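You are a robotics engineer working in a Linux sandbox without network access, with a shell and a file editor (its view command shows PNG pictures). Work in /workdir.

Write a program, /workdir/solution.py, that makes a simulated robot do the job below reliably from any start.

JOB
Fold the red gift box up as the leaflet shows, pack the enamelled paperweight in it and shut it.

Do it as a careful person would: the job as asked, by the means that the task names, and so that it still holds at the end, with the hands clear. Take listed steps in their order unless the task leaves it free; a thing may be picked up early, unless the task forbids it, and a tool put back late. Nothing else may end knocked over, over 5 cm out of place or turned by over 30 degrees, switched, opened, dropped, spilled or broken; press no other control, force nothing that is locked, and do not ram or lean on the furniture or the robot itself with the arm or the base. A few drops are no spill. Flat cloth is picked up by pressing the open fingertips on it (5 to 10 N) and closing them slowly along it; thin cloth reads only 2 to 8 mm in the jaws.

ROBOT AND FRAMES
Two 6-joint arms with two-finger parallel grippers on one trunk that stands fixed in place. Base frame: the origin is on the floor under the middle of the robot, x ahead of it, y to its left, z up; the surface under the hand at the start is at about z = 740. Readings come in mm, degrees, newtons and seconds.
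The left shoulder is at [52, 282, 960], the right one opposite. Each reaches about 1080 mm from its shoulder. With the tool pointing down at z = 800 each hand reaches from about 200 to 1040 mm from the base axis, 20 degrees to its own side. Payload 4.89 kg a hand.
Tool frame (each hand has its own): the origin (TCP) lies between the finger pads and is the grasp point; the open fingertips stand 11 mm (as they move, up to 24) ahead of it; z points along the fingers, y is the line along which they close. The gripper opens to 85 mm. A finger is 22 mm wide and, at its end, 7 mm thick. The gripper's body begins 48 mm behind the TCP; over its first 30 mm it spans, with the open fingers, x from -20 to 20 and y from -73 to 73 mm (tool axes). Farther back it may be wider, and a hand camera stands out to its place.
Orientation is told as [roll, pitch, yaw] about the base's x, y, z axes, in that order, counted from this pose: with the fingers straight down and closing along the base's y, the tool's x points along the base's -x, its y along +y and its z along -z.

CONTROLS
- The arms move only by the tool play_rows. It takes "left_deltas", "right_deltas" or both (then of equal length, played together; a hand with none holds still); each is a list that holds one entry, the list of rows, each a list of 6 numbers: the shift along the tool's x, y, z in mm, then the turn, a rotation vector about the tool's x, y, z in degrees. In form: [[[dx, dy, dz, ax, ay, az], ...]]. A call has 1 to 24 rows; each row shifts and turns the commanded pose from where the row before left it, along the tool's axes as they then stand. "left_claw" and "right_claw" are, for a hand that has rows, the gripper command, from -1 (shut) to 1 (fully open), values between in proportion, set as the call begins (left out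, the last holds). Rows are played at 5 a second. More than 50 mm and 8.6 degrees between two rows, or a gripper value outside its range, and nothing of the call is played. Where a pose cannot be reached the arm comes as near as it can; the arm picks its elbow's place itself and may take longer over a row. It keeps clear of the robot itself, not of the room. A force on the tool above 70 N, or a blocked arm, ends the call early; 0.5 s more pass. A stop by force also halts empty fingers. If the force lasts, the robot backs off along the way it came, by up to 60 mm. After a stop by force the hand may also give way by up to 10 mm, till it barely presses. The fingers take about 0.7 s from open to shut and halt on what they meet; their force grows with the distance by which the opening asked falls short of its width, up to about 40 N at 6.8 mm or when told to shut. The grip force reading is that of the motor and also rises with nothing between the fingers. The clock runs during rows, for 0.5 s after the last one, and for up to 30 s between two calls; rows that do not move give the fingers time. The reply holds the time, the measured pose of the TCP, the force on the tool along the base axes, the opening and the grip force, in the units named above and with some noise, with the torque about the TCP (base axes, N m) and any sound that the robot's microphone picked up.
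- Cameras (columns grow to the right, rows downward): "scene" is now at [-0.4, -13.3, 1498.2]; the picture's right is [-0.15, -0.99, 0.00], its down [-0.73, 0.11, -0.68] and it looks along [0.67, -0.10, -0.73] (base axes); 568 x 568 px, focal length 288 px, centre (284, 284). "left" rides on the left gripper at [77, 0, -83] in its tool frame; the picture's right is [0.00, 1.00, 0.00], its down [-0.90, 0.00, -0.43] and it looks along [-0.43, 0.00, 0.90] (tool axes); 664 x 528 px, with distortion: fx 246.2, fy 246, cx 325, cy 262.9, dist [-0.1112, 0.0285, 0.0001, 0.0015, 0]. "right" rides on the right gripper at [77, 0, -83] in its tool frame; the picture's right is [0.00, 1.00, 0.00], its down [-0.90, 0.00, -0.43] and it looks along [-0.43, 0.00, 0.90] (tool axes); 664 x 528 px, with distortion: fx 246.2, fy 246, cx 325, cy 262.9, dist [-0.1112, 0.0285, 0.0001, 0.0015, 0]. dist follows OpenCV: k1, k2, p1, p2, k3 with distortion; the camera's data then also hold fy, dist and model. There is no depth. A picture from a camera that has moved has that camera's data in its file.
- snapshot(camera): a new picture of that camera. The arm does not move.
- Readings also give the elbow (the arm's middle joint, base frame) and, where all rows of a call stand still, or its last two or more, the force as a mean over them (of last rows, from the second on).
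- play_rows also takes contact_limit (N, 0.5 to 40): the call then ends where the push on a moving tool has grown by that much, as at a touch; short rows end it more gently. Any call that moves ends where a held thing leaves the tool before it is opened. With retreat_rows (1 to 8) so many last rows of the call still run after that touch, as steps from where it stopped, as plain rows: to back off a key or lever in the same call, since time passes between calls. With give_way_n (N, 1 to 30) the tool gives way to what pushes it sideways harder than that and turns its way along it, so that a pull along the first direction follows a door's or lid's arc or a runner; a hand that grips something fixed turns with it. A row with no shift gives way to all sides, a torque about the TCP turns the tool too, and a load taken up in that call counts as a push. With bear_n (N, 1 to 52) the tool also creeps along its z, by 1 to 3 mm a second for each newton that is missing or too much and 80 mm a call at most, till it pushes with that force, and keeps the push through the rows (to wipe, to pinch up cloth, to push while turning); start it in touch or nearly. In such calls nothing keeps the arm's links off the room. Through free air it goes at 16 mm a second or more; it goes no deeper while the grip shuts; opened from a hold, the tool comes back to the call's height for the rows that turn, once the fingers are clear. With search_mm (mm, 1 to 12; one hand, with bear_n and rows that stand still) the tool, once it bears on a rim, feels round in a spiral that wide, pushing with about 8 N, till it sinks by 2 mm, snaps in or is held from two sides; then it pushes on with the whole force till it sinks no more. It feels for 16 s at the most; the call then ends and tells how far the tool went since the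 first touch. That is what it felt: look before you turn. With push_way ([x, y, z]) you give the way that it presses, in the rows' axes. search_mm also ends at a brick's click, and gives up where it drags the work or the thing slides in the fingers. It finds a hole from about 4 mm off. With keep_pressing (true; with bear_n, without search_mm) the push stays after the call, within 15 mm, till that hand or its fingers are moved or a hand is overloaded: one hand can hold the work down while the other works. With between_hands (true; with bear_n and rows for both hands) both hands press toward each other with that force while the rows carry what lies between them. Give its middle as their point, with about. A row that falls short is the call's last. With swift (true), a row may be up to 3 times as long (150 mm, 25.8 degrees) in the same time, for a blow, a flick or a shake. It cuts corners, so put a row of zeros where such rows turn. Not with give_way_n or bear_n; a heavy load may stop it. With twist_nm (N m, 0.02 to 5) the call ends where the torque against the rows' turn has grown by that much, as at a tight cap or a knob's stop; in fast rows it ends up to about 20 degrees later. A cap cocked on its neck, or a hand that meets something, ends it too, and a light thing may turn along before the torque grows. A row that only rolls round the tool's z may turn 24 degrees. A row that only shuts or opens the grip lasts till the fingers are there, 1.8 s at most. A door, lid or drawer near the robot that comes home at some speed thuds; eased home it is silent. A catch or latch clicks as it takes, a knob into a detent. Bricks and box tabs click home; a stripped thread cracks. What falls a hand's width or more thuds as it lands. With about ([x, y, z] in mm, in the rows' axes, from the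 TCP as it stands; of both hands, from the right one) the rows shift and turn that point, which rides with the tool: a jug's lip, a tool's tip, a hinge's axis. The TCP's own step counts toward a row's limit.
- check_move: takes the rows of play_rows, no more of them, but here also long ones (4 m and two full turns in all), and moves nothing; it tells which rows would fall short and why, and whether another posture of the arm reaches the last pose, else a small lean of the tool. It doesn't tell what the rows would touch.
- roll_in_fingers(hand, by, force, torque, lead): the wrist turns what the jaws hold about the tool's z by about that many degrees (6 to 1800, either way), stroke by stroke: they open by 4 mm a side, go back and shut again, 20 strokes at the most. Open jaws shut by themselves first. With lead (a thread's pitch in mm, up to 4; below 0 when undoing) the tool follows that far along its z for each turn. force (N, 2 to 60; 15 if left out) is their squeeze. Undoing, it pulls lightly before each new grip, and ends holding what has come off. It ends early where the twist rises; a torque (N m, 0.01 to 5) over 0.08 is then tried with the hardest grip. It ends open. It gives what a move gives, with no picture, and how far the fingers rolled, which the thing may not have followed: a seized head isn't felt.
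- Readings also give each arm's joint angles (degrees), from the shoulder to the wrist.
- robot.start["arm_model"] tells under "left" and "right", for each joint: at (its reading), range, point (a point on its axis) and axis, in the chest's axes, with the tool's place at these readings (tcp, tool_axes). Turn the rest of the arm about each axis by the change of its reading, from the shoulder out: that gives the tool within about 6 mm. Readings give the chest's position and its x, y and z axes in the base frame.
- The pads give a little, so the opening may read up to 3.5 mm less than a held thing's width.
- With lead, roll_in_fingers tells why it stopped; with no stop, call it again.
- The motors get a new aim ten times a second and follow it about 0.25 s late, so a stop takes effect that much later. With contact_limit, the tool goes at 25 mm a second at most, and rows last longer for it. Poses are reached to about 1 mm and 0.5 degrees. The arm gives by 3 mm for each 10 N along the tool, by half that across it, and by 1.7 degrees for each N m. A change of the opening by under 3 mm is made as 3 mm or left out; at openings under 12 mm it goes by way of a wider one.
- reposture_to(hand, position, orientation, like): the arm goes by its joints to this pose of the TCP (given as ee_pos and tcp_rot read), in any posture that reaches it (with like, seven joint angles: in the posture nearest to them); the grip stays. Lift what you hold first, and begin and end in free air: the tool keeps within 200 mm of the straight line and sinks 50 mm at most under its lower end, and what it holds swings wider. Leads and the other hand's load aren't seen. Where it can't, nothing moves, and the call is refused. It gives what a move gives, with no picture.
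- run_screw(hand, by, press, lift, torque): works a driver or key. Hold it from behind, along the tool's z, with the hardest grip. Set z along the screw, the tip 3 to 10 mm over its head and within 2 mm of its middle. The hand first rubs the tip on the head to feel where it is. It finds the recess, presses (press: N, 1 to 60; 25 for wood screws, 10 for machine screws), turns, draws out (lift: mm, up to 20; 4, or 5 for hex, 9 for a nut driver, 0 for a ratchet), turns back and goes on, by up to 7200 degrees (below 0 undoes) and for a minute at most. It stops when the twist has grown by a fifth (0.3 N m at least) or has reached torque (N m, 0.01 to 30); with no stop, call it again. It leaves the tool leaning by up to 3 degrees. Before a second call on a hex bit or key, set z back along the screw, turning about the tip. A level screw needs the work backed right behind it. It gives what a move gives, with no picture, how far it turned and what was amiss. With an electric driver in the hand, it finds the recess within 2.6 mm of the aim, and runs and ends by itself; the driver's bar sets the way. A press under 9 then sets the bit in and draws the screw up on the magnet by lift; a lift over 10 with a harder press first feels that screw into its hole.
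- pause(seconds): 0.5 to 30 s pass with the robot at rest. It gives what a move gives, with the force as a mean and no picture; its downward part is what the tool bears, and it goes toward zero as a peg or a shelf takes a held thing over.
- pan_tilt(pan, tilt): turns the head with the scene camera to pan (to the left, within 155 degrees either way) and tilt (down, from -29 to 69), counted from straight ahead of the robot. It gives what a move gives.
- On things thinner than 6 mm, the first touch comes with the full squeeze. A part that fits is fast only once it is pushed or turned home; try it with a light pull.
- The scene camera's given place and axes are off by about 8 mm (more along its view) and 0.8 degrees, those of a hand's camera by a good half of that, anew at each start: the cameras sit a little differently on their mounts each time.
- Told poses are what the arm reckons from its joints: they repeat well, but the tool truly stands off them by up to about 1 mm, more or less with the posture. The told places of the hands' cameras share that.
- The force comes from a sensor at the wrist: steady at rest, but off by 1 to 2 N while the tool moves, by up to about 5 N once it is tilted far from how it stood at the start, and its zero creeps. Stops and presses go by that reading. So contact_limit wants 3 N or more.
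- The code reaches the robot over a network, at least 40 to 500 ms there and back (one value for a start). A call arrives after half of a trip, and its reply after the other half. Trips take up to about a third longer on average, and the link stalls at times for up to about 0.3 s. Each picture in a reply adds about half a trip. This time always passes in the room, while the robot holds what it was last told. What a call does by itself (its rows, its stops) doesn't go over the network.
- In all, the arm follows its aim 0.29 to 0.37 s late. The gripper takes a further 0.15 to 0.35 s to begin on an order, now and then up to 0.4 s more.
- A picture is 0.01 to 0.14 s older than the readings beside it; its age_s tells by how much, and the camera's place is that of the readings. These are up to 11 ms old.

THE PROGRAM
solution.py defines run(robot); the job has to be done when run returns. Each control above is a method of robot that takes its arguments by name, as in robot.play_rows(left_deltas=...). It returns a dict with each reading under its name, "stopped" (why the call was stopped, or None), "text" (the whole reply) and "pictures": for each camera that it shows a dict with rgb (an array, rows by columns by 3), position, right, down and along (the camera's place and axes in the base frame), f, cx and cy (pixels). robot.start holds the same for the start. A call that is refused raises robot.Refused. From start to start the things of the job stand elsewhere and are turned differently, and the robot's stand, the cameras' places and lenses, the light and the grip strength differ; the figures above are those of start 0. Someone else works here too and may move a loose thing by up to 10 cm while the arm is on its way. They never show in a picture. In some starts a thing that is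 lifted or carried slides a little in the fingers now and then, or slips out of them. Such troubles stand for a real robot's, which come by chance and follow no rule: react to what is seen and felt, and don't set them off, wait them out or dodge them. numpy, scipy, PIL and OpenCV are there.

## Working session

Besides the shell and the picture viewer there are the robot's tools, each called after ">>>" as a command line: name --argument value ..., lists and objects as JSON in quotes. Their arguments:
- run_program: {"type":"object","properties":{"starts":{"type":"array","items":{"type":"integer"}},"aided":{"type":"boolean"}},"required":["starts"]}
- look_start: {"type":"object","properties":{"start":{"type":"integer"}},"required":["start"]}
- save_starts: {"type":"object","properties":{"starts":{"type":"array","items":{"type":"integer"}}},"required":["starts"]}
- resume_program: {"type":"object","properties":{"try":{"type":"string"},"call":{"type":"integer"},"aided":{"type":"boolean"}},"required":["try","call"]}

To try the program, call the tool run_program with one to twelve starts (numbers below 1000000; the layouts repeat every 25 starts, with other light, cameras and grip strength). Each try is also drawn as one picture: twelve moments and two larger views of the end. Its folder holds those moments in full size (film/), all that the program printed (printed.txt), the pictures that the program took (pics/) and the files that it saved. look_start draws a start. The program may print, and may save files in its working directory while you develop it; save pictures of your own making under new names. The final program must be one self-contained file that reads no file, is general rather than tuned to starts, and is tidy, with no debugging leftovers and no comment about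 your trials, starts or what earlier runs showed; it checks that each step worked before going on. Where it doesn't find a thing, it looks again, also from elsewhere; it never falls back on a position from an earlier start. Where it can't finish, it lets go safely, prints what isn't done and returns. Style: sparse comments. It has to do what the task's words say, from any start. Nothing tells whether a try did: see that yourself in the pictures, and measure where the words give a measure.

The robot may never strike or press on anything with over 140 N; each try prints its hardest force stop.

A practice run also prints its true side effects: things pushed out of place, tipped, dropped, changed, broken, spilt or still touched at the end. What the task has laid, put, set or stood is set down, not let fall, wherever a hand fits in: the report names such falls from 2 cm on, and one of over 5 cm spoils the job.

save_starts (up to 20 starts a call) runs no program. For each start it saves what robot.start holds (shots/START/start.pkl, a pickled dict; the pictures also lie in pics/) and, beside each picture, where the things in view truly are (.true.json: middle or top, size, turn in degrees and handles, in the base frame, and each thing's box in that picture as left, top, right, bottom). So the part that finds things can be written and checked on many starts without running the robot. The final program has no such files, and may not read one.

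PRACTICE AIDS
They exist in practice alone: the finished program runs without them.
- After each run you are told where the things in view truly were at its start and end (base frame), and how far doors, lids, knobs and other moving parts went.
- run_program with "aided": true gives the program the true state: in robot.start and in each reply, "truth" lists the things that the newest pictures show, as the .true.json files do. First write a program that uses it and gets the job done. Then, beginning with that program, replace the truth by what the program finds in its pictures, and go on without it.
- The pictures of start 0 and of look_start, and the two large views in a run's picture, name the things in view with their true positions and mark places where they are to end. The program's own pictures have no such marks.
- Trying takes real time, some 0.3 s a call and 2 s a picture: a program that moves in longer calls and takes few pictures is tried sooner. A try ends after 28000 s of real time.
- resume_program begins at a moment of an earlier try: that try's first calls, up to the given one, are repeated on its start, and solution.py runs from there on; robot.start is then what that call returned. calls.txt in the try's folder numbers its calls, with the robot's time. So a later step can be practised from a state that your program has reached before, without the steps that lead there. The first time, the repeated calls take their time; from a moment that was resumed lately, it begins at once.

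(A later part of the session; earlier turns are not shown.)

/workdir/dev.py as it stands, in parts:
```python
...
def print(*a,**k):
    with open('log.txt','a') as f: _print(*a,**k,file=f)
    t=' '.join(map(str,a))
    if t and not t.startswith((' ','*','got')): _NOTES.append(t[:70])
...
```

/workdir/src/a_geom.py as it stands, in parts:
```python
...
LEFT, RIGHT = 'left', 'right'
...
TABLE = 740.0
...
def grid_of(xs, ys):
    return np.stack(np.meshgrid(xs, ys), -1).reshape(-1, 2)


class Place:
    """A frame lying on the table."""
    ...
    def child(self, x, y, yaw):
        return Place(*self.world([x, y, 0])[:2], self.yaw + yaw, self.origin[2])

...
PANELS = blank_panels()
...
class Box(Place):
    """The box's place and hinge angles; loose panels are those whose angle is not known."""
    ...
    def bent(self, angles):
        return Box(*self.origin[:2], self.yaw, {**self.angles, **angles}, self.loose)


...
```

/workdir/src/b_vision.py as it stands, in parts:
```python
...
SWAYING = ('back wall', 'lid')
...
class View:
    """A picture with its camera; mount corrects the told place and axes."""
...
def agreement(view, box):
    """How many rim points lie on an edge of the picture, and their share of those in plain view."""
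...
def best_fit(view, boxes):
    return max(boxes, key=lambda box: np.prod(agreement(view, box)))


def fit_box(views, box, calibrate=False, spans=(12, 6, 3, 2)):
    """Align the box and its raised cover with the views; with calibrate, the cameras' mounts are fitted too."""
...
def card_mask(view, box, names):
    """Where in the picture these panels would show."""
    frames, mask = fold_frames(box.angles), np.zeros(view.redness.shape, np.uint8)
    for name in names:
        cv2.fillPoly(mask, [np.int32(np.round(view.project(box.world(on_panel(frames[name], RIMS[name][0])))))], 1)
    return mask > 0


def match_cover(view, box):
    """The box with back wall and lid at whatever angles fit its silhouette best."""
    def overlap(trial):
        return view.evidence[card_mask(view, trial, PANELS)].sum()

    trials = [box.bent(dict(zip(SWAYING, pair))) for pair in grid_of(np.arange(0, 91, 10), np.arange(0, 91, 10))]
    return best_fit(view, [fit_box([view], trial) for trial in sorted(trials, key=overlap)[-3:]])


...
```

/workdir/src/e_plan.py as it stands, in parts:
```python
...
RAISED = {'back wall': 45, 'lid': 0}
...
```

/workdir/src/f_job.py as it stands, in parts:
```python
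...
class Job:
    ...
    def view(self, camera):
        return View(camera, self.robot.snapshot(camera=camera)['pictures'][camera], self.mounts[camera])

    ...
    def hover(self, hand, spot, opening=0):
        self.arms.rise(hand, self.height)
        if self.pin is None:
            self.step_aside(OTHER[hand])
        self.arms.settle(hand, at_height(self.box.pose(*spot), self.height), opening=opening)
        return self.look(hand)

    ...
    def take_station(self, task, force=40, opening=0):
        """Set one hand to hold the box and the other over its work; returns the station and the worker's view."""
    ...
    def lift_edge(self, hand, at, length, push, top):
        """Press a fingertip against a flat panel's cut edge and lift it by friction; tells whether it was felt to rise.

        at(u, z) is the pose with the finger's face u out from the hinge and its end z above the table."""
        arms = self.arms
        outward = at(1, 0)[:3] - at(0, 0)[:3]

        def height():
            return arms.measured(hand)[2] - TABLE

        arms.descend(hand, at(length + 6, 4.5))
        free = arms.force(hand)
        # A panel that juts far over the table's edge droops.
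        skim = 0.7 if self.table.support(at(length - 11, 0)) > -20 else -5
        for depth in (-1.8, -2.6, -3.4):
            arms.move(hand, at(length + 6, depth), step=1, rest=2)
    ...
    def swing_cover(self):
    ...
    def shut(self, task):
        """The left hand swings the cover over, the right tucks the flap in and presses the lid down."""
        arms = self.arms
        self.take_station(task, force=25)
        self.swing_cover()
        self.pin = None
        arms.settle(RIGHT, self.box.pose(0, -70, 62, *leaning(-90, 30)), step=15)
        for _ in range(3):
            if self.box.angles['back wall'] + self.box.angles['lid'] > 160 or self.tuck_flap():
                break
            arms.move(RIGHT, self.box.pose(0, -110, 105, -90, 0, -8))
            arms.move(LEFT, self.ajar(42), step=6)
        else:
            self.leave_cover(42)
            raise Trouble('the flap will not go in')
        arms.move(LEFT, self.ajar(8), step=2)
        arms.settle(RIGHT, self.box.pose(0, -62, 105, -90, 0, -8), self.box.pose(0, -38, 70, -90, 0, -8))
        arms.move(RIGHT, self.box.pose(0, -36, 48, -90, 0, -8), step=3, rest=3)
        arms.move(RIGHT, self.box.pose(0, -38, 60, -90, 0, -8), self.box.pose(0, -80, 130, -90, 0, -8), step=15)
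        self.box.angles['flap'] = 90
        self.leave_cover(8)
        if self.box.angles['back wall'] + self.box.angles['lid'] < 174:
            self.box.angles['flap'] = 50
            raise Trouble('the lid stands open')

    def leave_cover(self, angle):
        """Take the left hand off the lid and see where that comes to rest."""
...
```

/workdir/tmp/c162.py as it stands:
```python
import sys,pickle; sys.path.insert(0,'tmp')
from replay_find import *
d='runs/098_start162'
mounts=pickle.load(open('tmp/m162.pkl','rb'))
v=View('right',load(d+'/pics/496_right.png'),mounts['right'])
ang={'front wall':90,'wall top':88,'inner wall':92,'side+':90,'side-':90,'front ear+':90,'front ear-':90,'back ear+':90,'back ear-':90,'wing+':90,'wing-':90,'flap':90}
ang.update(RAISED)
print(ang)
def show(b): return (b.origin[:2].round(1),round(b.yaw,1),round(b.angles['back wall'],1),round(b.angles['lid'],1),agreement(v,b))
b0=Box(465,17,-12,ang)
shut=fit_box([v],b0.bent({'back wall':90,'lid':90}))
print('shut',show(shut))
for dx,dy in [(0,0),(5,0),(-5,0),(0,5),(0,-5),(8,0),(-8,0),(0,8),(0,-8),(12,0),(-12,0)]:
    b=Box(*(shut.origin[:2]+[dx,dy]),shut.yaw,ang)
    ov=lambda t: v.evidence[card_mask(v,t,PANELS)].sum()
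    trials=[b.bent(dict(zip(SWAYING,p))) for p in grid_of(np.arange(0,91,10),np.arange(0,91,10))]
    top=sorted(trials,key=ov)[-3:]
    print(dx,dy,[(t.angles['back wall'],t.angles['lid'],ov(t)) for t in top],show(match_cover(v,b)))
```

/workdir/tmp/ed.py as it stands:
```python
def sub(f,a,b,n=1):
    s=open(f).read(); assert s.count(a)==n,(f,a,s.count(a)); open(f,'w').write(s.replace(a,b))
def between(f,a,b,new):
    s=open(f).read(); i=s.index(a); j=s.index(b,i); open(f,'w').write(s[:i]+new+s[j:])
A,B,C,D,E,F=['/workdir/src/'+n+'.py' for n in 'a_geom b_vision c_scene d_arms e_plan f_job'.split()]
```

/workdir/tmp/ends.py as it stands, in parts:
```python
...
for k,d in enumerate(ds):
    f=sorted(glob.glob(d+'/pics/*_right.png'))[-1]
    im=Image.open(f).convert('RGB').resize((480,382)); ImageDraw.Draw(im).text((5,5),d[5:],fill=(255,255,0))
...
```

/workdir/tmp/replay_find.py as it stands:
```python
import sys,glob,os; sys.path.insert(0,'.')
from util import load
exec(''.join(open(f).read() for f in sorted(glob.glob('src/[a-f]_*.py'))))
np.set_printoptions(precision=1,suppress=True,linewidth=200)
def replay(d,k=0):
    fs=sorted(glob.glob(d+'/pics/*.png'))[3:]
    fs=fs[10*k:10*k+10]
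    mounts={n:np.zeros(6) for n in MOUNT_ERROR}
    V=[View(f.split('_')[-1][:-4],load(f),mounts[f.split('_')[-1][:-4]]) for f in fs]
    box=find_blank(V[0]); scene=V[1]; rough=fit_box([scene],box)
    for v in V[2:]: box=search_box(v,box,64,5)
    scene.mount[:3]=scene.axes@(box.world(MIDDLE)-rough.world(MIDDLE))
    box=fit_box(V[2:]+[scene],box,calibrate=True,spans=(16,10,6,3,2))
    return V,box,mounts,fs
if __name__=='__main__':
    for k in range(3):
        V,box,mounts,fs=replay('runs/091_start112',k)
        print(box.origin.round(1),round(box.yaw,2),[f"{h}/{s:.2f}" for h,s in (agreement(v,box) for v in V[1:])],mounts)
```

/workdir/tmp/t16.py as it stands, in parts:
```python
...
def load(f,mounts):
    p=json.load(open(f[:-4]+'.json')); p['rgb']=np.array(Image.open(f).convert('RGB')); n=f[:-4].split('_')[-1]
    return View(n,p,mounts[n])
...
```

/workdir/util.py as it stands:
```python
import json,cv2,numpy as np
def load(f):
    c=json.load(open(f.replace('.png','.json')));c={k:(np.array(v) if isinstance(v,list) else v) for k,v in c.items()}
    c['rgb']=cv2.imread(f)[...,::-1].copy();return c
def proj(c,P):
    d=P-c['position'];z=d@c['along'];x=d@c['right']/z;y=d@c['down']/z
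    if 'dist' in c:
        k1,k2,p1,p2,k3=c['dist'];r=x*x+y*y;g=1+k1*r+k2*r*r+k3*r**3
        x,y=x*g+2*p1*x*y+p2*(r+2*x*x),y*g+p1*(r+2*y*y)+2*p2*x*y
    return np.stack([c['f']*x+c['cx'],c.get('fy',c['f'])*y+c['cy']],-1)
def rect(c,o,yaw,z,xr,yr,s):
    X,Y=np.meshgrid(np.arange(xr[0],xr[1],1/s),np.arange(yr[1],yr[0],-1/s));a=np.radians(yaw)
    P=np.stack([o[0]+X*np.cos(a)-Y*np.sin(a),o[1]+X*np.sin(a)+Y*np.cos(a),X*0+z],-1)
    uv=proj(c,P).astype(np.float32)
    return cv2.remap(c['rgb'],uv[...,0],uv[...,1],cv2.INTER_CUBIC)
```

```bash
cd /workdir && python3 - <<'E'
import sys; sys.path.insert(0,'tmp')
from ed import *
sub(B,'''    trials = [box.bent(dict(zip(SWAYING, pair))) for pair in grid_of(np.arange(0, 91, 10), np.arange(0, 91, 10))]
    return best_fit(view, [fit_box([view], trial) for trial in sorted(trials, key=overlap)[-3:]])
''','''    *trials, shut = (box.bent(dict(zip(SWAYING, pair))) for pair in grid_of(np.arange(0, 91, 10), np.arange(0, 91, 10)))
    # The leaflet's red drawings favour a wide outline, so the shut box is always tried.
    return best_fit(view, [fit_box([view], trial) for trial in sorted(trials, key=overlap)[-3:] + [shut]])
''')
E
cat dev.py; cat build.sh; nproc; ls runs/098_start162; ls runs/091_start112 runs/085* -d; ls runs/090_start100 2>/dev/null | head -30
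```

```text
# ======== development overlay ========
import pickle, os, time, traceback
np.set_printoptions(precision=1, suppress=True, linewidth=220)
RESUME = None
STOP_AFTER = None
ONCE = False
_T = {}
_print=print; _NOTES=[]
def print(*a,**k):
    with open('log.txt','a') as f: _print(*a,**k,file=f)
    t=' '.join(map(str,a))
    if t and not t.startswith((' ','*','got')): _NOTES.append(t[:70])
_SH = {'left side':'side-','right side':'side+','left front ear':'front ear-','right front ear':'front ear+','left back ear':'back ear-','right back ear':'back ear+','left lid wing':'wing-','right lid wing':'wing+','lid flap':'flap'}
def _short(n): return ''.join(w[0] for w in n.rstrip('+-').split())+(n[-1] if n[-1] in '+-' else '') if n!='flap' else 'fl'
def _truth(r):
    t=r.get('truth')
    if t:
        t=t['things'] if isinstance(t,dict) else t
        for x in t:
            n=x['name'].replace('red gift box ',''); _T[_SH.get(n,n)]=x
        _T['fresh']={_SH.get(x['name'].replace('red gift box ',''),x['name'].replace('red gift box ','')) for x in t}
def _angs(): return ' '.join(f"{_short(n)}={_T[n]['now']:.0f}" for n in PANELS if n in _T and abs(_T[n].get('now',0))>.6)
_LAST={}
def _changes():
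    out=[]
    for n in PANELS:
        if n in _T and abs(_T[n].get('now',0)-_LAST.get(n,0))>1.5: _LAST[n]=_T[n]['now']; out.append(f"{_short(n)}={_LAST[n]:.0f}")
    w=_T.get('enamelled paperweight')
    if w and np.linalg.norm(np.subtract(w['centre'],_LAST.get('w',0)))>2: _LAST['w']=w['centre']; out.append(f"pw{np.round(w['centre'])}")
    return ' '.join(out)
def _true_box():
    b=_T.get('red gift box')
    if not b: return None
    P=[(0,0)];Q=[b['centre'][:2]]
    for n in ('side-','side+','front wall','back wall'):
        if n in _T['fresh']: P.append(PANELS[n][1][:2]);Q.append(_T[n]['pivot'][:2])
    P=np.array(P,float);Q=np.array(Q,float); a=[np.radians(b['yaw'])]
    if len(P)>2:
        H=(P-P.mean(0)).T@(Q-Q.mean(0)); a.append(np.arctan2(H[0,1]-H[1,0],H[0,0]+H[1,1]))
    yaw=np.degrees(np.angle(np.exp(1j*np.array(a)).sum()))
    return Place(*(Q-P@turn([0,0,yaw])[:2,:2].T).mean(0),yaw,TABLE)
def _err(box):
    t=_true_box()
    return '' if t is None else f"err{t.local(box.origin)[:2]}{wrap(box.yaw-t.yaw):.1f}"
class _Robot:
    def __init__(s,r): s._r=r; s.start=r.start; s.Refused=r.Refused; s.n=0; s.pics=0; s.clock=0; s.top=0
    def __getattr__(s,k):
        f=getattr(s._r,k)
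        def g(**a):
            r=f(**a); _truth(r); s.n+=1; s.clock=r.get('clock',s.clock)
            if r.get('stopped') and 'as was asked' not in r['stopped']: print('   STOP',r['stopped'][:110])
            for l in r['text'].splitlines():
                if l.startswith('heard'): print('  ',l,f'[{s.clock:.0f}]')
            return r
        return g
_look,_do,_move,_find,_survey=Job.look,Job.do,Arms.move,Job.find,Job.survey
_J=[None]; _LK=[]
def _save(job,view,tag):
    d=dict(job.__dict__); keep=dict(mounts=job.mounts,angles=job.box.angles,loose=job.box.loose)
    keep['box']=(*job.box.origin[:2],job.box.yaw); keep['camera']=view.name; keep['truth']={k:v for k,v in _T.items()}
    keep['position']=view.position; keep['tag']=tag
    pickle.dump(keep,open(f'look_{job.robot.n:03d}.pkl','wb'))
def look(self,hand,**k):
    b=self.box; v0=self.view; got=[]
    self.view=lambda c:(got.append(v0(c)),got[-1])[1]
    try: return _look(self,hand,**k)
    finally:
        del self.view
        h,s=agreement(got[0],self.box)
        _LK.append(f"{hand[0]}{self.robot.n}:{h}/{s:.2f} d{self.box.gap(b):.0f} {_err(self.box)}"+''.join(f" {_short(n)}{self.box.angles[n]-_T[n]['now']:+.0f}" for n in SWAYING if n in self.box.angles and n in _T)); _save(self,got[0],self.agenda()[0])
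def do(self,task):
    _J[0]=self; _LK.clear(); t0=self.robot.clock
    st={k:v for k,v in self.__dict__.items() if k not in('robot','arms','box','table')}
    if self.box: st['angles'],st['loose']=self.box.angles,self.box.loose
    st['box']=self.box and (*self.box.origin[:2],self.box.yaw); st['table']=self.table and self.table.__dict__; st['aim']=self.arms.aim
    pickle.dump(st,open(f"state_{task.replace(' ','_')}_{t0:.0f}.pkl",'wb'))
    try: _do(self,task)
    except Trouble as e:
        if ONCE: print('TROUBLE',e); raise SystemExit
        raise
    finally:
        est=' '.join(f'{_short(n)}={a:.0f}' for n,a in (self.box.angles if self.box else {}).items() if n in (task,'side'+task[-1]) or (task in('shut','flap') and n in SWAYING))
        print(f"* {task} [{t0:.1f}-{self.robot.clock:.0f}] box{self.box.origin[:2].round() if self.box else ''}{self.box.yaw if self.box else 0:.0f} est {est} | true {_angs()}")
        if _LK: print('    ',' ; '.join(_LK))
    if task==STOP_AFTER: raise SystemExit
def move(self,hand,*p,**k):
    try: return _move(self,hand,*p,**k)
    finally:
        j=_J[0]
        if j and j.box and j.agenda():
            print(f"      @{self.robot.n} {hand[0]} {j.box.local(self.measured(hand)[:3])} F{self.force(hand)@j.box.axes} w{self.width(hand):.0f}",_changes())
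def find(self):
    _find(self); print('   calib',{k:v.round(1).tolist() for k,v in self.mounts.items()},_err(self.box),'edge',round(self.table.edge))
def survey(self):
    _survey(self); print('   survey',self.box.origin[:2].round(),round(self.box.yaw),_err(self.box))
Job.look,Job.do,Arms.move,Job.find,Job.survey=look,do,move,find,survey
for _n in('carry','slide'):
    def _w(f,n):
        def g(self,goal,*a):
            print(f'   {n} {self.box.origin[:2].round()}{self.box.yaw:.0f} -> {goal.origin[:2]}{goal.yaw:.0f}',end=' ')
            try: f(self,goal,*a)
            finally: print(f'got {self.box.origin[:2].round()}{self.box.yaw:.0f}')
        return g
    setattr(Job,_n,_w(getattr(Job,_n),_n))
_fw=find_weight
def find_weight(view,table,near,shift,*a):
    p=_fw(view,table,near,shift,*a); w=_T.get('enamelled paperweight')
    print('   weight',view.name,p and p.lie,w and w.get('tilt'),p and p.origin[:2].round(),(p.origin[:2]-w['centre'][:2],round(wrap(2*(p.yaw-w['yaw']))/2)) if p and w else '')
    return p
_init,_run=Job.__init__,run
def init(self,robot):
    _init(self,robot)
    if RESUME:
        st=pickle.load(open(RESUME,'rb')); self.arms.aim=st.pop('aim')
        st['box']=Box(*st['box'],st.pop('angles'),st.pop('loose')); t=Table.__new__(Table); t.__dict__.update(st['table']); st['table']=t
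        st.pop('floor',None); self.__dict__.update(st); robot.clock=robot.start['clock']
Job.__init__=init
def run(robot):
    try: _run(_Robot(robot))
    except SystemExit: pass
    except Exception: print(traceback.format_exc()); _print(traceback.format_exc()[-500:])
    _print(' | '.join(_NOTES)); _print(_angs())
_ch=_changes
def _changes():
    l=_T.get('box leaflet'); s=''
    if l and (np.linalg.norm(np.subtract(l['centre'],_LAST.get('leaf',0)))>2): _LAST['leaf']=l['centre']; s=f' LEAF{np.round(l["centre"])}{l["yaw"]:.0f}'
    return _ch()+s
#!/bin/bash
# build.sh final | build.sh dev ['extra python lines']
cd /workdir; cat src/[a-f]_*.py > solution.py
if [ "$1" = dev ]; then cat dev.py >> solution.py; echo "$2" >> solution.py; fi
python3 -c "import ast;ast.parse(open('solution.py').read())" && python3 -m pyflakes solution.py 2>/dev/null | head
2
calls.txt
film
film.png
pics
printed.txt
solution.py
runs/085_start50
runs/085_start51
runs/085_start52
runs/085_start53
runs/085_start54
runs/085_start55
runs/085_start56
runs/085_start57
runs/085_start58
runs/085_start59
runs/085_start60
runs/085_start74
runs/091_start112
calls.txt
film
film.png
pics
printed.txt
solution.py
```

```bash
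cd /workdir && cat src/e_plan.py
```

```text
# ---------------------------------------------------------------- planning

Station = namedtuple('Station', 'worker hold spots')
AFTER_SIDES = ['front ear+', 'front ear-', 'back ear+', 'back ear-', 'front wall',
               'back wall', 'wing+', 'wing-', 'flap', 'pack', 'shut']
RAISED = {'back wall': 45, 'lid': 0}
MIDDLE = np.array([0.0, 44.0, 0.0])
MOST_YAW = 28


def tipped(end, angle, out=0):
    """Grip on a side wall while the tray is tipped up about its back crease."""
    y, z = turn([-angle, 0, 0])[1:, 1:] @ [-51.5 - 0.7 * out, 15.5 + 0.7 * out]
    return 91.5 * end, 56.5 + y, 1.5 + z + min(angle / 20, 1), 90, 0, angle - 45


def on_wing(name, angles, angle, y):
    s = ENDS[name[-1]]
    return astride(name, {**angles, name: angle}, 111 * s, y, tilt=s * min(angle / 3, 25))


def stations(task, yaw):
    """Ways to do a task: who works, where the other hand holds, and the worker's outermost poses."""
    kind, s = task.rstrip('+-'), ENDS.get(task[-1], 0)
    if kind == 'side':
        outward, ways = 90 - 90 * s, []
        for worker, k in SIGN.items():
            askew = k * wrap(yaw + outward - 180)
            if -92 < askew < 20:
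                hold, azimuth = (-25 * s, 0, 0, *leaning(k * (0.35 * askew - 58) - yaw, 26)), outward
            elif abs(askew) > 180 - MOST_YAW:
                hold, azimuth = (-35 * s, 0, 0, *leaning(outward - 135 * k, 31)), outward + 180
            else:
                continue
            ways.append(Station(worker, hold, [(152 * s, 0, 0, azimuth), (70 * s, 0, 12, azimuth)]))
        return ways
    if abs(wrap(yaw)) > MOST_YAW:
        return []
    if kind in ('front ear', 'back ear'):
        worker, k = (RIGHT, -1) if kind == 'front ear' else (LEFT, 1)
        spots = [(142 * s, 66 * k, 7, 180), (122 * s, 98 * k, 7, 180), (65 * s, 3 * k, 7, 180)]
        return [Station(worker, (0, -125 * k, 0, *leaning(-90 * k, 28)), spots + [(118 * s, 0, 25, 180)] * (k > 0))]
    if kind == 'back wall':
        return [Station(worker, None, [(0, -20, 0, 90), (120 * end, 0, 0, 90), tipped(end, 0), tipped(end, 97)])
                for worker in SIGN for end in (1, -1)]
    in_tray = (0, 10, 0, *leaning(-90, 35))
    if kind == 'wing':
        spots = [astride('lid', RAISED, 135 * s, y) for y in (230, 170)]
        return [Station(LEFT, in_tray, spots + [on_wing(task, RAISED, angle, 170) for angle in (35, 60, 128)])]
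    return [{
        'front wall': Station(RIGHT, (0, 28, 0, *leaning(90, 28)), [(0, -165, 0, -90), (0, -33, 49, -90)]),
        'flap': Station(LEFT, in_tray, [astride('flap', RAISED, 0, 270),
                                        astride('flap', {'back wall': 32, 'flap': 103}, 0, 220)]),
        'pack': Station(RIGHT, None, [(0, 0, 6, 180), (0, -140, 6, 180)]),
        'shut': Station(LEFT, (0, -58, 40, *leaning(-90, 30)), [(0, 230, 105, 180, 0, 35), (0, 30, 30, 180, 0, 35)]),
    }[kind]]


def leeway(table, station, origins, yaw):
    """Millimetres to spare in reach, room and support for a station, with the box at each origin."""
    place, shifts = Place(0, 0, yaw, TABLE), np.pad(origins, ((0, 0), (0, 4)))
    spare = []
    for hand, spot in [(station.worker, spot) for spot in station.spots] + [(OTHER[station.worker], station.hold)]:
        if spot is not None:
            pose = place.pose(*spot)
            spare += [reach(hand, pose + shifts), reach(hand, at_height(pose, HOVER) + shifts)]
            spare += [table.clearance(pose + shifts) - 22, wrist(pose + shifts)[:, 1] - WALL]
            if spot is station.hold:
                spare.append(table.support(pose + shifts) - 42)
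    return np.min(spare + [table.support(origins) - 70], 0)


def best_leeway(table, task, origins, yaw):
    return np.max([leeway(table, way, origins, yaw) for way in stations(task, yaw)]
                  + [np.full(len(origins), -500.0)], 0)


def footprint(angles):
    """Points round and within the patch of table that the box covers."""
    frames = fold_frames(angles)
    points = np.vstack([on_panel(frames[name], rim) for name, (rim, _) in RIMS.items()])[:, :2]
    rim = along_outline(cv2.convexHull(np.float32(points))[:, 0], 25.0)[0]
    return np.pad(np.vstack([rim, 0.6 * rim[::2], 0.2 * rim[::4]]), ((0, 0), (0, 1)))


def room_for(table, outline, origins, yaw):
    return table.clearance(origins[:, None] + Place(0, 0, yaw, 0).world(outline)[:, :2]).min(1)


def choose_place(table, box, urgent, later, margin, sliding):
    """The place that best suits the urgent tasks and, after them, the later ones; sliding goes straight there."""
    origins, outline = grid_of(np.arange(320, 880, 8.0), np.arange(-180, 380, 10.0)), footprint(box.angles)
    stages = np.linspace(origins, box.origin[:2], 4 if sliding else 1, endpoint=False)
    found = []
    for yaw in [box.yaw] if sliding else range(-20, 21, 5):
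        spare = [best_leeway(table, task, origins, yaw) for task in urgent + later]
        first = np.min(spare[:len(urgent)] + [room_for(table, outline, stage, yaw) - 7 + margin for stage in stages], 0)
        scores = (2 * np.minimum(first, margin + 8) + np.minimum(np.min(spare + [first], 0), margin + 28)
                  - 0.02 * np.linalg.norm(origins - box.origin[:2], axis=1) - 0.3 * abs(yaw))
        found.append((scores.max(), Place(*origins[scores.argmax()], yaw, TABLE)))
    return max(found, key=lambda item: item[0])[1]


def plan_carry(table, box, goal, ends, height):
    """Hand, grip and way for taking the box by a raised side: shift, turn about its middle, shift."""
    twist = wrap(goal.yaw - box.yaw)
    vias, outline = grid_of(np.arange(300, 900, 12.0), np.arange(-174, 400, 14.0)), footprint(box.angles)
    first, last = box.world(MIDDLE)[:2], goal.world(MIDDLE)[:2]
    legs = ([(first + (vias - first) * t, box.yaw) for t in np.arange(1, 7) / 6]
            + [(vias, box.yaw + t) for t in np.linspace(0, twist, int(abs(twist) / 8) + 2)[1:]]
            + [(vias + (last - vias) * t, box.yaw + twist) for t in np.arange(1, 7) / 6])
    legs = [(middles - Place(0, 0, yaw, 0).world(MIDDLE)[:2], middles, yaw) for middles, yaw in legs]
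    cost = 0.3 * (np.linalg.norm(vias - first, axis=1) + np.linalg.norm(vias - last, axis=1))
    for origins, middles, yaw in legs:
        cost += np.maximum(20 - room_for(table, outline, origins, yaw), 0) ** 2
        cost += np.maximum(55 - table.support(middles), 0) ** 2
    found = []
    for hand in SIGN:
        for end in ends:
            x = ENDS[end] * (91.5 + (height + 14) / np.tan(np.radians(box.angles['side' + end])))
            grip = (x, 0, height, 90 if twist < 0 else 270)
            total = cost.copy()
            for origins, _, yaw in legs + [(box.origin[None, :2], None, box.yaw)]:
                poses = Place(0, 0, yaw, TABLE).pose(*grip) + np.pad(origins, ((0, 0), (0, 4)))
                total += 20 * np.maximum(10 - reach(hand, poses), 0) ** 2 + np.maximum(50 - table.clearance(poses), 0) ** 2
            way = [Place(*origins[total.argmin()], yaw, TABLE) for origins, _, yaw in legs]
            found.append((total.min() - 0.01 * reach(hand, box.pose(*grip)), hand, grip, way))
    return min(found, key=lambda item: item[0])[1:]


def plan_shift(table, box, hand, start, end):
    """A pose by way of which the paperweight keeps clear of the box, of other things and of the table's edge."""
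    start, end = unwound(hand, start), unwound(hand, end)
    offsets = grid_of(np.arange(-300, 301, 12.0), np.arange(-300, 301, 12.0))
    vias, cost = start + np.pad(offsets, ((0, 0), (0, 4))), 0.05 * np.linalg.norm(offsets, axis=1)
    for pose in (start, end):
        poses = np.linspace(vias, pose, 12)
        beside = np.maximum(np.abs(box.local(poses[..., :3])[..., :2] - [0, 100]) - [95, 158], 0)
        spare = [table.clearance(poses, for_weight=True) - 100, np.linalg.norm(beside, axis=-1) - 75,
                 table.support(poses) - 60, 3 * (reach(hand, poses) - 5)]
        trouble = (np.minimum(spare, 0) ** 2).sum(0) / 100
        cost += np.linalg.norm((vias - pose)[:, :2], axis=1) * (1 + trouble.mean(0)) + 20 * trouble[0]
    return vias[cost.argmin()]


def choose_grip(weight, goal):
    """Hand, grip on the paperweight and its way round at the goal; a far one is taken with the tool leaning back."""
    found = []
    for lean in (0, 12, 24, 32, 40):
        for hand in SIGN:
            for azimuth in (0, 180):
                grip = (0, 0, 4 + 11 * cs(lean)[1], azimuth, -lean * cs(azimuth)[0], 0)
                for flip in (0, 180):
                    poses = np.array([unwound(hand, at_height(place.pose(*grip), z))
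                                      for place in (weight, goal.child(0, 0, flip)) for z in (4, HOVER)])
                    score = (5 * min(reach(hand, poses).min(), 5) - lean - 20 * (hand == LEFT)
                             - 0.02 * (abs(poses[0, 3] - poses[2, 3]) + abs(poses[2, 3] - 180)))
                    found.append((score, hand, grip, flip))
    return max(found, key=lambda item: item[0])[1:]
```

```bash
cd /workdir && cat > tmp/cover_test.py <<'E'
import sys,pickle,json,time; sys.path.insert(0,'tmp')
from replay_find import *
from multiprocessing import Pool
def old(view, box):
    ov=lambda t: view.evidence[card_mask(view,t,PANELS)].sum()
    trials=[box.bent(dict(zip(SWAYING,p))) for p in grid_of(np.arange(0,91,10),np.arange(0,91,10))]
    return best_fit(view,[fit_box([view],t) for t in sorted(trials,key=ov)[-3:]])
def one(f):
    k=pickle.load(open(f,'rb'))
    if 'back wall' not in k['loose']: return
    d=os.path.dirname(f); pic=None
    for p in sorted(glob.glob(d+f"/pics/*_{k['camera']}.json")):
        if np.allclose(json.load(open(p))['position'],k['position'],atol=.02): pic=p[:-5]+'.png'
    if not pic: return
    v=View(k['camera'],load(pic),k['mounts'][k['camera']])
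    b=Box(*k['box'],k['angles'],k['loose']-{'back wall'})
    a,n=old(v,b),match_cover(v,b)
    t=[round(k['truth'][h]['now']) if h in k['truth'] else None for h in SWAYING]
    r=lambda x:[round(x.angles[h]) for h in SWAYING]
    return f,k['tag'],t,r(a),r(n)
if __name__=='__main__':
    fs=sorted(glob.glob('runs/0[89]*/look_*.pkl'))
    with Pool(2) as P: R=[r for r in P.map(one,fs,8) if r]
    print(len(R),'looks;',sum(r[3]!=r[4] for r in R),'changed')
    for r in R:
        if r[3]!=r[4] or (r[1]=='shut' and sum(r[4])<176): print(*r)
E
time python3 tmp/cover_test.py; python3 tmp/c162.py | tail -11 | sed 's/np\.[a-z0-9]*//g' | awk -F'] ' '{print $NF}'
```

```text
41 looks; 1 changed
runs/093_start112/look_352.pkl shut [87, 92] [85, 93] [85, 92]
(array([464.9,  14.5]), (-11.8), (85.5), (91.9), ((142), (0.9466666666666667)))
(array([464. ,  14.6]), (-11.9), (85.4), (90.9), ((124), (0.9185185185185185)))
(array([464.5,  14.5]), (-11.9), (85.4), (91.6), ((146), (0.954248366013072)))
(array([464. ,  14.6]), (-11.9), (85.4), (90.9), ((126), (0.9197080291970803)))
(array([464. ,  14.6]), (-11.9), (85.4), (90.9), ((125), (0.9191176470588235)))
(array([464.1,  14.6]), (-11.9), (85.4), (90.9), ((125), (0.9124087591240876)))
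(array([464. ,  14.6]), (-11.9), (85.4), (90.9), ((123), (0.917910447761194)))
(array([464.9,  14.5]), (-11.8), (85.5), (91.9), ((145), (0.9477124183006536)))
(array([464.8,  14.4]), (-11.8), (85.4), (91.9), ((145), (0.9477124183006536)))
(array([464.9,  14.5]), (-11.8), (85.5), (91.7), ((143), (0.9470198675496688)))
(array([464. ,  14.6]), (-11.9), (85.4), (90.9), ((125), (0.9191176470588235)))
real	0m18.930s
user	0m32.766s
sys	0m0.601s
```

```bash
cd /workdir && cat > tmp/final_test.py <<'E'
import sys,pickle,json,time; sys.path.insert(0,'tmp')
from replay_find import *
from multiprocessing import Pool
ang={'front wall':90,'wall top':88,'inner wall':92,'side+':90,'side-':90,'front ear+':90,'front ear-':90,'back ear+':90,'back ear-':90,'wing+':90,'wing-':90,'flap':90,**RAISED}
def one(d):
  try:
    V,box,mounts,fs=replay(d)
    p=sorted(glob.glob(d+'/pics/*_right.png'))[-1] if '162' not in d else d+'/pics/496_right.png'
    pic=load(p); v=View('right',pic,mounts['right'])
    y=np.array(pic['right']); yaw=np.degrees(np.arctan2(y[1],y[0]))-90
    tip=Place(*pic['position'][:2],yaw,TABLE).child(77,0,0); o=tip.child(70,40,0)
    b=Box(*o.origin[:2],yaw,ang,{'back wall'})
    b=fit_box([v],b,spans=(5,3,2)); b.loose.clear()
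    n=match_cover(v,b)
    return d,round(n.angles['back wall'],1),round(n.angles['lid'],1),round(n.angles['back wall']+n.angles['lid'],1),[round(float(x),2) for x in agreement(v,n)]
  except Exception as e: return d,0,0,0,repr(e)
if __name__=='__main__':
    ds=sorted(glob.glob('runs/09[0678]_start*'))
    with Pool(2) as P: R=P.map(one,ds,1)
    for r in sorted(R,key=lambda r:r[3])[:10]: print(*r)
    print(np.percentile([r[3] for r in R],[0,10,50,90,100]))
E
time python3 tmp/final_test.py
```

```text
runs/096_start138 84.7 91.4 176.1 [147.0, 0.99]
runs/097_start146 84.9 91.6 176.5 [147.0, 0.97]
runs/098_start166 84.8 91.8 176.6 [152.0, 0.96]
runs/090_start102 85.3 91.6 176.9 [151.0, 0.97]
runs/096_start134 86.5 90.4 176.9 [150.0, 0.98]
runs/097_start152 85.9 91.1 177.0 [154.0, 0.99]
runs/090_start109 87.1 89.9 177.1 [153.0, 0.96]
runs/098_start163 85.6 91.5 177.1 [156.0, 0.97]
runs/096_start143 84.6 92.6 177.2 [152.0, 0.98]
runs/097_start149 84.8 92.4 177.2 [156.0, 0.98]
[176.1 177.  177.6 178.1 178.4]
real	3m5.904s
user	5m43.646s
sys	0m16.816s
```

```bash
cd /workdir && ./build.sh dev "
_shut=Job.shut; _N=[0]
def _verdict(self,tag):
    print('PROBE',tag,[round(self.box.angles[h]) for h in SWAYING],'true',[round(_T[h]['now']) for h in ('back wall','lid','flap')])
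    if self.box.angles['back wall'] + self.box.angles['lid'] < 174:
        self.box.angles['flap'] = 50
        raise Trouble('the lid stands open')
def shut(self,task):
    _N[0]+=1; arms=self.arms
    if _N[0]>2: return _shut(self,task)
    self.take_station(task, force=25); self.swing_cover(); self.pin=None
    arms.settle(RIGHT, self.box.pose(0, -70, 62, *leaning(-90, 30)), step=15)
    if _N[0]==2: self.tuck_flap()
    arms.move(RIGHT, self.box.pose(0, -110, 130, -90, 0, -8))
    self.box.angles['flap']=90
    self.leave_cover(42 if _N[0]==1 else 12)
    _verdict(self,_N[0])
Job.shut=shut
"
```

```text
(no output)
```

>>> run_program --starts '[162]' --aided true

```text
start 162: the program ran to its end; ended at 957 s after 554 calls; force stops 0; side effects: none; picture: runs/099_start162/film.png
truly, at the start (base frame, mm): red gift box middle [392.0, 5.0, 741.0], turned 17.0 degrees; enamelled paperweight middle [424.0, -205.0, 751.0], turned -6.0 degrees; red gift box inside top [392.0, 7.0, 743.0], turned 17.0 degrees; box leaflet middle [702.0, 28.0, 873.0], turned -109.0 degrees; red gift box right back ear middle [477.0, 113.0, 741.0], turned to 0.0 degrees (shut 90.0, open 0.0); red gift box right lid wing middle [444.0, 182.0, 741.0], turned to 0.0 degrees (shut 90.0, open 0.0); red gift box right side middle [500.0, 39.0, 741.0], turned to 0.0 degrees (shut 90.0, open 0.0); red gift box back wall middle [369.0, 80.0, 741.0], turned to -0.0 degrees (shut 90.0, open 0.0); red gift box lid middle [347.0, 149.0, 741.0], turned to -0.0 degrees (shut 90.0, open 0.0); red gift box right front ear middle [524.0, -38.0, 741.0], turned to -0.0 degrees (shut 90.0, open 0.0); red gift box inner wall middle [430.0, -117.0, 741.0], turned to -0.0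 degrees (shut 90.0, open 0.0); red gift box lid flap middle [327.0, 215.0, 741.0], turned to 0.0 degrees (shut 90.0, open 0.0); red gift box wall top middle [423.0, -93.0, 741.0], turned to -0.0 degrees (shut 90.0, open 0.0); red gift box front wall middle [416.0, -70.0, 741.0], turned to -0.0 degrees (shut 90.0, open 0.0); red gift box left front ear middle [308.0, -105.0, 741.0], turned to -0.0 degrees (shut 90.0, open 0.0); red gift box left lid wing middle [249.0, 121.0, 741.0], turned to 0.0 degrees (shut 90.0, open 0.0)
truly, at the end (base frame, mm): red gift box inside top [464.0, 9.0, 743.0], turned -12.0 degrees; red gift box wall top middle [453.0, -45.0, 785.0], turned to 86.2 degrees (shut 90.0, open 0.0); red gift box back wall middle [475.0, 64.0, 763.0], turned to 87.3 degrees (shut 90.0, open 0.0); red gift box front wall middle [452.0, -48.0, 763.0], turned to 89.3 degrees (shut 90.0, open 0.0); red gift box lid flap middle [455.0, -37.0, 762.0], turned to 83.7 degrees (shut 90.0, open 0.0); red gift box left lid wing middle [380.0, 30.0, 766.0], turned to 92.6 degrees (shut 90.0, open 0.0); red gift box lid middle [465.0, 14.0, 782.0], turned to 95.8 degrees (shut 90.0, open 0.0)
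truly, parts that move: red gift box right back ear turns from 90 (shut) to 0 (open) degrees: 0 at the start, -27.9 to 157.8 on the way, 89.2 at the end; red gift box right lid wing turns from 90 (shut) to 0 (open) degrees: 0 at the start, 0 to 158.9 on the way, 93.2 at the end; red gift box right side turns from 90 (shut) to 0 (open) degrees: 0 at the start, 0 to 146.4 on the way, 89.8 at the end; red gift box back wall turns from 90 (shut) to 0 (open) degrees: -0 at the start, -0.1 to 91.2 on the way, 87.3 at the end; red gift box lid turns from 90 (shut) to 0 (open) degrees: -0 at the start, -2.7 to 95.9 on the way, 95.8 at the end; red gift box right front ear turns from 90 (shut) to 0 (open) degrees: -0 at the start, -27.9 to 157.7 on the way, 89.5 at the end; red gift box inner wall turns from 90 (shut) to 0 (open) degrees: -0 at the start, -0.9 to 110.2 on the way, 92.9 at the end; red gift box lid flap turns from 90 (shut) to 0 (open) degrees: 0 at the start, -4.6 to 101.4 on the way, 83.7 at the end
pack: stopped in row 7 (right hand): the held thing left the tool; the | PROBE 1 [54, 10] true [49, 21, 56] | shut: the lid stands open | PROBE 2 [84, 89] true [86, 82, 92] | shut: the lid stands open
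fw=89 wt=86 iw=93 bw=87 l=96 fl=84 s+=90 fe+=90 be+=89 w+=93 s-=90 fe-=90 be-=89 w-=93
```

```bash
cd /workdir && grep -v "^      @" runs/099_start162/log.txt | tail -32 | cut -c1-260; sed -i "s#runs/0\[89\]\*/look#runs/099*/look#; s/if r\[3\]!=r\[4\] or.*: print/print/" tmp/cover_test.py; python3 tmp/cover_test.py
```

```text
   weight right upright 0 [ 425. -206.] (array([ 1. , -0.9]), 0)
   weight right upright 0 [ 424. -206.] (array([ 0. , -0.8]), 0)
   weight right upright 0 [ 423. -206.] (array([-1. , -0.7]), 0)
   weight right upright 0 [ 424. -206.] (array([ 0. , -0.8]), 0)
   weight right upright 0 [ 440. -119.] (array([ 0.2, -0.9]), 0)
   weight right upright 0 [ 439. -119.] (array([-0.8, -0.7]), 0)
   weight right upright 0 [ 438. -119.] (array([-1.8, -0.5]), 0)
   weight right upright 0 [ 439. -119.] (array([-0.8, -0.7]), 0)
   STOP stopped in row 7 (right hand): the held thing left the tool; the commanded pose is now the measured one
* pack [663.8-718] box[466.  19.]-11 est  | true fw=89 wt=86 iw=93 bw=41 l=1 fl=56 s+=90 fe+=90 be+=91 w+=93 s-=90 fe-=90 be-=90 w-=93
     r363:119/0.90 d2 err[ 0.5 -0.6]0.9 bw+6 l-8 ; r386:130/0.86 d1 err[ 0.8 -0.7]0.7 bw+7 l-9
pack: stopped in row 7 (right hand): the held thing left the tool; the commanded pose is now the measured one
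   survey [467.  18.] -11 err[ 1.6 -1.1]0.8
   weight right upright 0 [443. -96.] (array([-0.7, -0.5]), 0)
   weight right upright 0 [442. -96.] (array([-1.7, -0.3]), 0)
   weight right upright 0 [443. -96.] (array([-0.7, -0.5]), 0)
   weight right upright 0 [442. -96.] (array([-1.7, -0.3]), 0)
   weight right upright 0 [469.  20.] (array([1.3, 0.3]), 0)
* pack [728.7-767] box[466.  19.]-11 est  | true fw=89 wt=86 iw=93 bw=41 l=1 fl=56 s+=90 fe+=90 be+=91 w+=93 s-=90 fe-=90 be-=90 w-=93
     r414:119/0.98 d1 err[ 0.5 -0.2]0.7 bw+6 l-8 ; r435:131/0.89 d1 err[ 0.5 -0.6]0.9 bw+7 l-10
PROBE 1 [54, 10] true [49, 21, 56]
* shut [766.6-812] box[465.  10.]-11 est bw=54 l=10 | true fw=89 wt=86 iw=93 bw=49 l=21 fl=56 s+=90 fe+=90 be+=91 w+=93 s-=90 fe-=90 be-=90 w-=93
     r438:121/0.93 d2 err[ 1.1 -0.2]0.3 bw+7 l-11 ; l447:129/0.96 d2 err[0.6 1.1]0.4 bw-2 l+2 ; r465:87/0.91 d12 err[ 0.4 -1.2]0.3 bw-10 l-18
shut: the lid stands open
   survey [466.  10.] -11 err[ 1.3 -0.6]0.1
PROBE 2 [84, 89] true [86, 82, 92]
* shut [820.9-884] box[464.   8.]-12 est bw=84 l=89 | true fw=89 wt=86 iw=93 bw=86 l=82 fl=92 s+=90 fe+=90 be+=89 w+=93 s-=90 fe-=90 be-=89 w-=93
     r477:163/0.96 d1 err[ 0.9 -0.2]0.0 bw-3 l+7 ; l486:105/0.97 d1 err[ 0.7 -1.2]0.1 bw-4 l+5 ; r510:70/0.78 d2 err[ 0.4 -0.9]0.7 bw-40 l-56
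shut: the lid stands open
   survey [464.   9.] -11 err[ 0.  -0.4]0.6
* shut [894.1-951] box[464.   6.]-11 est bw=86 l=91 | true fw=89 wt=86 iw=93 bw=87 l=96 fl=84 s+=90 fe+=90 be+=89 w+=93 s-=90 fe-=90 be-=89 w-=93
     r522:119/0.91 d1 err[0.3 0.2]0.2 bw-1 l+15 ; l531:98/0.92 d3 err[ 0.8 -1.7]0.6 bw-4 l+5 ; r551:65/0.96 d2 err[-0.5 -1.9]0.6 bw-5 l-9
5 looks; 2 changed
runs/099_start162/look_253.pkl back wall [44, 0] [43, 2] [43, 2]
runs/099_start162/look_358.pkl flap [41, 1] [41, 0] [41, 0]
runs/099_start162/look_465.pkl shut [49, 21] [54, 10] [54, 10]
runs/099_start162/look_510.pkl shut [86, 82] [84, 66] [84, 89]
runs/099_start162/look_551.pkl shut [87, 96] [85, 40] [86, 91]
```

```bash
cd /workdir && python3 - <<'E'
import sys; sys.path.insert(0,'tmp')
from ed import *
sub(F,'''        arms = self.arms
        self.take_station(task, force=25)
        self.swing_cover()
''','''        arms, behind = self.arms, self.take_station(task, force=25)[0].spots[0]
        self.swing_cover()
''')
sub(F,'''        self.leave_cover(8)
        if self.box''','''        self.leave_cover(8)
        # A lid that is only just ajar shows best from behind.
        self.hover(LEFT, behind, 85)
        if self.box''')
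E
ls runs/099_start162/state_shut*; grep -n "76[4-7]\.[0-9] s" runs/099_start162/calls.txt
```

```text
runs/099_start162/state_shut_767.pkl
runs/099_start162/state_shut_821.pkl
runs/099_start162/state_shut_894.pkl
433:433 764.8 s play_rows
434:434 766.6 s play_rows
435:435 766.7 s snapshot
436:436 767.7 s check_move
```

```bash
cd /workdir && ./build.sh dev "
RESUME='/workdir/runs/099_start162/state_shut_767.pkl'
_shut=Job.shut; _N=[0]
def _verdict(self,tag):
    print('PROBE',tag,[round(self.box.angles[h]) for h in SWAYING],'true',[round(_T[h]['now']) for h in ('back wall','lid','flap')])
def shut(self,task):
    _N[0]+=1; arms=self.arms
    if _N[0]>2:
        _shut(self,task); _verdict(self,'end'); return
    behind=self.take_station(task, force=25)[0].spots[0]; self.swing_cover(); self.pin=None
    arms.settle(RIGHT, self.box.pose(0, -70, 62, *leaning(-90, 30)), step=15)
    if _N[0]==2: self.tuck_flap()
    arms.move(RIGHT, self.box.pose(0, -110, 130, -90, 0, -8))
    self.box.angles['flap']=90
    self.leave_cover(42 if _N[0]==1 else 12)
    _verdict(self,_N[0])
    try: self.hover(LEFT, behind, 85)
    finally: _verdict(self,'behind')
    if self.box.angles['back wall'] + self.box.angles['lid'] < 174:
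        self.box.angles['flap'] = 50
        raise Trouble('the lid stands open')
Job.shut=shut
"
```

```text
(no output)
```

>>> resume_program --try "099_start162" --call 434 --aided true

```text
start 162: the program ran to its end; ended at 976 s after 137 calls; force stops 0; side effects: none; picture: runs/100_start162/film.png
truly, at the start (base frame, mm): red gift box middle [392.0, 5.0, 741.0], turned 17.0 degrees; enamelled paperweight middle [424.0, -205.0, 751.0], turned -6.0 degrees; red gift box inside top [392.0, 7.0, 743.0], turned 17.0 degrees; box leaflet middle [702.0, 28.0, 873.0], turned -109.0 degrees; red gift box right back ear middle [477.0, 113.0, 741.0], turned to 0.0 degrees (shut 90.0, open 0.0); red gift box right lid wing middle [444.0, 182.0, 741.0], turned to 0.0 degrees (shut 90.0, open 0.0); red gift box right side middle [500.0, 39.0, 741.0], turned to 0.0 degrees (shut 90.0, open 0.0); red gift box back wall middle [369.0, 80.0, 741.0], turned to -0.0 degrees (shut 90.0, open 0.0); red gift box lid middle [347.0, 149.0, 741.0], turned to -0.0 degrees (shut 90.0, open 0.0); red gift box right front ear middle [524.0, -38.0, 741.0], turned to -0.0 degrees (shut 90.0, open 0.0); red gift box inner wall middle [430.0, -117.0, 741.0], turned to -0.0 degrees (shut 90.0, open 0.0); red gift box lid flap middle [327.0, 215.0, 741.0], turned to 0.0 degrees (shut 90.0, open 0.0); red gift box wall top middle [423.0, -93.0, 741.0], turned to -0.0 degrees (shut 90.0, open 0.0); red gift box front wall middle [416.0, -70.0, 741.0], turned to -0.0 degrees (shut 90.0, open 0.0); red gift box left front ear middle [308.0, -105.0, 741.0], turned to -0.0 degrees (shut 90.0, open 0.0); red gift box left lid wing middle [249.0, 121.0, 741.0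], turned to 0.0 degrees (shut 90.0, open 0.0)
truly, at the end (base frame, mm): red gift box middle [464.0, 10.0, 741.0], turned -12.0 degrees; red gift box inside top [465.0, 12.0, 743.0], turned -12.0 degrees; red gift box back wall middle [476.0, 67.0, 763.0], turned to 87.3 degrees (shut 90.0, open 0.0); red gift box wall top middle [453.0, -42.0, 785.0], turned to 86.1 degrees (shut 90.0, open 0.0); red gift box front wall middle [453.0, -45.0, 763.0], turned to 89.3 degrees (shut 90.0, open 0.0); red gift box inner wall middle [454.0, -38.0, 764.0], turned to 92.9 degrees (shut 90.0, open 0.0); red gift box lid flap middle [455.0, -34.0, 761.0], turned to 83.3 degrees (shut 90.0, open 0.0); red gift box lid middle [466.0, 17.0, 781.0], turned to 96.1 degrees (shut 90.0, open 0.0)
truly, parts that move: red gift box right back ear turns from 90 (shut) to 0 (open) degrees: 0 at the start, -27.9 to 157.8 on the way, 89.2 at the end; red gift box right lid wing turns from 90 (shut) to 0 (open) degrees: 0 at the start, 0 to 158.9 on the way, 93.2 at the end; red gift box right side turns from 90 (shut) to 0 (open) degrees: 0 at the start, 0 to 146.4 on the way, 89.9 at the end; red gift box back wall turns from 90 (shut) to 0 (open) degrees: -0 at the start, -0.1 to 91.2 on the way, 87.3 at the end; red gift box lid turns from 90 (shut) to 0 (open) degrees: -0 at the start, -2.7 to 96.2 on the way, 96.1 at the end; red gift box right front ear turns from 90 (shut) to 0 (open) degrees: -0 at the start, -27.9 to 157.7 on the way, 89.5 at the end; red gift box inner wall turns from 90 (shut) to 0 (open) degrees: -0 at the start, -0.9 to 110.2 on the way, 92.9 at the end; red gift box lid flap turns from 90 (shut) to 0 (open) degrees: 0 at the start, -4.6 to 101.4 on the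 way, 83.3 at the end
PROBE 1 [53, 13] true [49, 22, 56] | PROBE behind [60, 14] true [49, 22, 56] | shut: the lid stands open | PROBE 2 [85, 83] true [86, 83, 92] | PROBE behind [88, 82] true [86, 83, 92] | shut: the lid stands open | PROBE end [85, 93] true [87, 96, 83]
fw=89 wt=86 iw=93 bw=87 l=96 fl=83 s+=90 fe+=90 be+=89 w+=93 s-=90 fe-=90 be-=89 w-=93
```

```bash
cd /workdir && tail -42 runs/100_start162/log.txt | cut -c1-200
```

```text
      @73 l [  0.6 152.7 142. ] F[-0.5  0.6 -0.6] w60 
      @74 l [  0.3 152.5 179.9] F[-0.6  1.  -0.7] w60 
      @76 r [  -0.5 -110.   179.9] F[ 0.8  0.3 -0.8] w0 
      @78 l [-100.8  319.5  200.4] F[-0.3 -0.5  0.1] w60 
      @80 r [-70.1 -39.9 179.9] F[ 1.7 -0.   0.2] w85 
PROBE 2 [85, 83] true [86, 83, 92]
      @83 r [  16.  -248.8  200.1] F[1.1 0.5 0. ] w85 
      @85 l [ -0.4 229.8 179.8] F[-1.3  1.  -0.7] w85 
PROBE behind [88, 82] true [86, 83, 92]
* shut [827.9-898] box[466.  10.]-12 est bw=88 l=82 | true fw=89 wt=86 iw=93 bw=86 l=83 fl=92 s+=90 fe+=90 be+=89 w+=93 s-=90 fe-=90 be-=89 w-=93
     r48:161/0.95 d2 err[0.5 0.5]0.4 bw-4 l+8 ; l57:97/0.97 d2 err[ 0.2 -1.3]0.1 bw-4 l+5 ; r81:71/0.76 d2 err[ 0.3 -1. ]0.5 bw-40 l-56 ; l86:134/0.93 d3 err[ 2.3 -1.7]0.3 bw+2 l-1
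shut: the lid stands open
      @88 r [  40.8 -379.8  289.7] F[ 0.7  0.6 -0.7] w85 
      @90 l [-108.3  345.7  289.8] F[-0.5 -0.4 -0.5] w85 
      @93 l [-51.8  34.2 209.2] F[-0.6 -0.5  0.2] w85 
   survey [469.  11.] -12 err[ 4.9 -0.4]0.4
      @96 l [-104.8  318.2  198.5] F[-0.4 -0.1  0. ] w85 
      @98 r [ -1.2 -58.2 181.2] F[ 1.9 -0.1 -0.6] w0 
      @101 r [  0.1 -57.2  59.8] F[ 1.7 -0.4 -0.8] w0 
      @102 r [  0.  -57.3  55.9] F[ 1.3 -0.5 -0.9] w0 
      @103 r [  0.1 -57.3  49.3] F[ 1.2  0.6 -1.5] w0 
      @104 r [  0.3 -57.   44.9] F[-3.9 -2.4 26.4] w0 
      @105 r [  0.5 -57.6  44.7] F[-1.2  0.2 25.9] w0 
      @107 l [  0.5 230.7 180.6] F[-1.2  0.8 -0.8] w0 
      @110 l [ 0.1  3.2 63.4] F[-2.   1.2  2. ] w61 l=83
      @111 l [-0.1 32.2 64.3] F[-1.4  0.2 -1.1] w60 l=96 fl=83
      @112 r [ -2.3 -70.   50.9] F[ 1.2  0.9 -1.1] w0 
      @113 l [ 0.6 31.8 27.4] F[-1.1  1.  -0.9] w60 
      @115 r [  1.3 -38.2  70.5] F[ 1.2  0.  -0.2] w0 
      @116 r [ -0.9 -35.5  47.9] F[ 1.1  0.7 -0.3] w0 
      @117 r [ -0.4 -80.3 129.2] F[ 1.5  0.4 -1.1] w0 
      @118 l [-0.2 39.6 35.5] F[-0.6  0.6 -0.9] w60 
      @120 l [ -0.2 152.2 137.8] F[-0.8  0.3 -1.1] w60 
      @121 l [  0.4 152.2 178.9] F[-1.   0.4 -1.2] w60 
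      @123 r [  0.1 -80.1 180. ] F[ 1.3  0.3 -0.2] w0 
      @125 l [-102.4  319.   199.9] F[-0.6 -0.7 -0.2] w60 
      @127 r [-70.2 -39.  180. ] F[ 1.5  0.3 -0.3] w85 
      @130 r [  15.  -249.8  200.4] F[ 0.6  0.4 -0.6] w85 
      @132 l [  0.4 229.9 180. ] F[-1.4  0.5 -0.9] w85 
PROBE end [85, 93] true [87, 96, 83]
* shut [907.3-970] box[465.   9.]-12 est bw=85 l=93 | true fw=89 wt=86 iw=93 bw=87 l=96 fl=83 s+=90 fe+=90 be+=89 w+=93 s-=90 fe-=90 be-=89 w-=93
     r99:140/0.86 d4 err[1.5 0.2]0.3 bw-0 l+11 ; l108:114/0.92 d2 err[ 1.6 -2.1]0.2 bw-1 l+1 ; r128:69/0.97 d2 err[ 0.3 -1.3]0.5 bw-2 l-13 ; l133:150/0.99 d1 err[ 0.8 -1.3]0.3 bw-3 l-3
```

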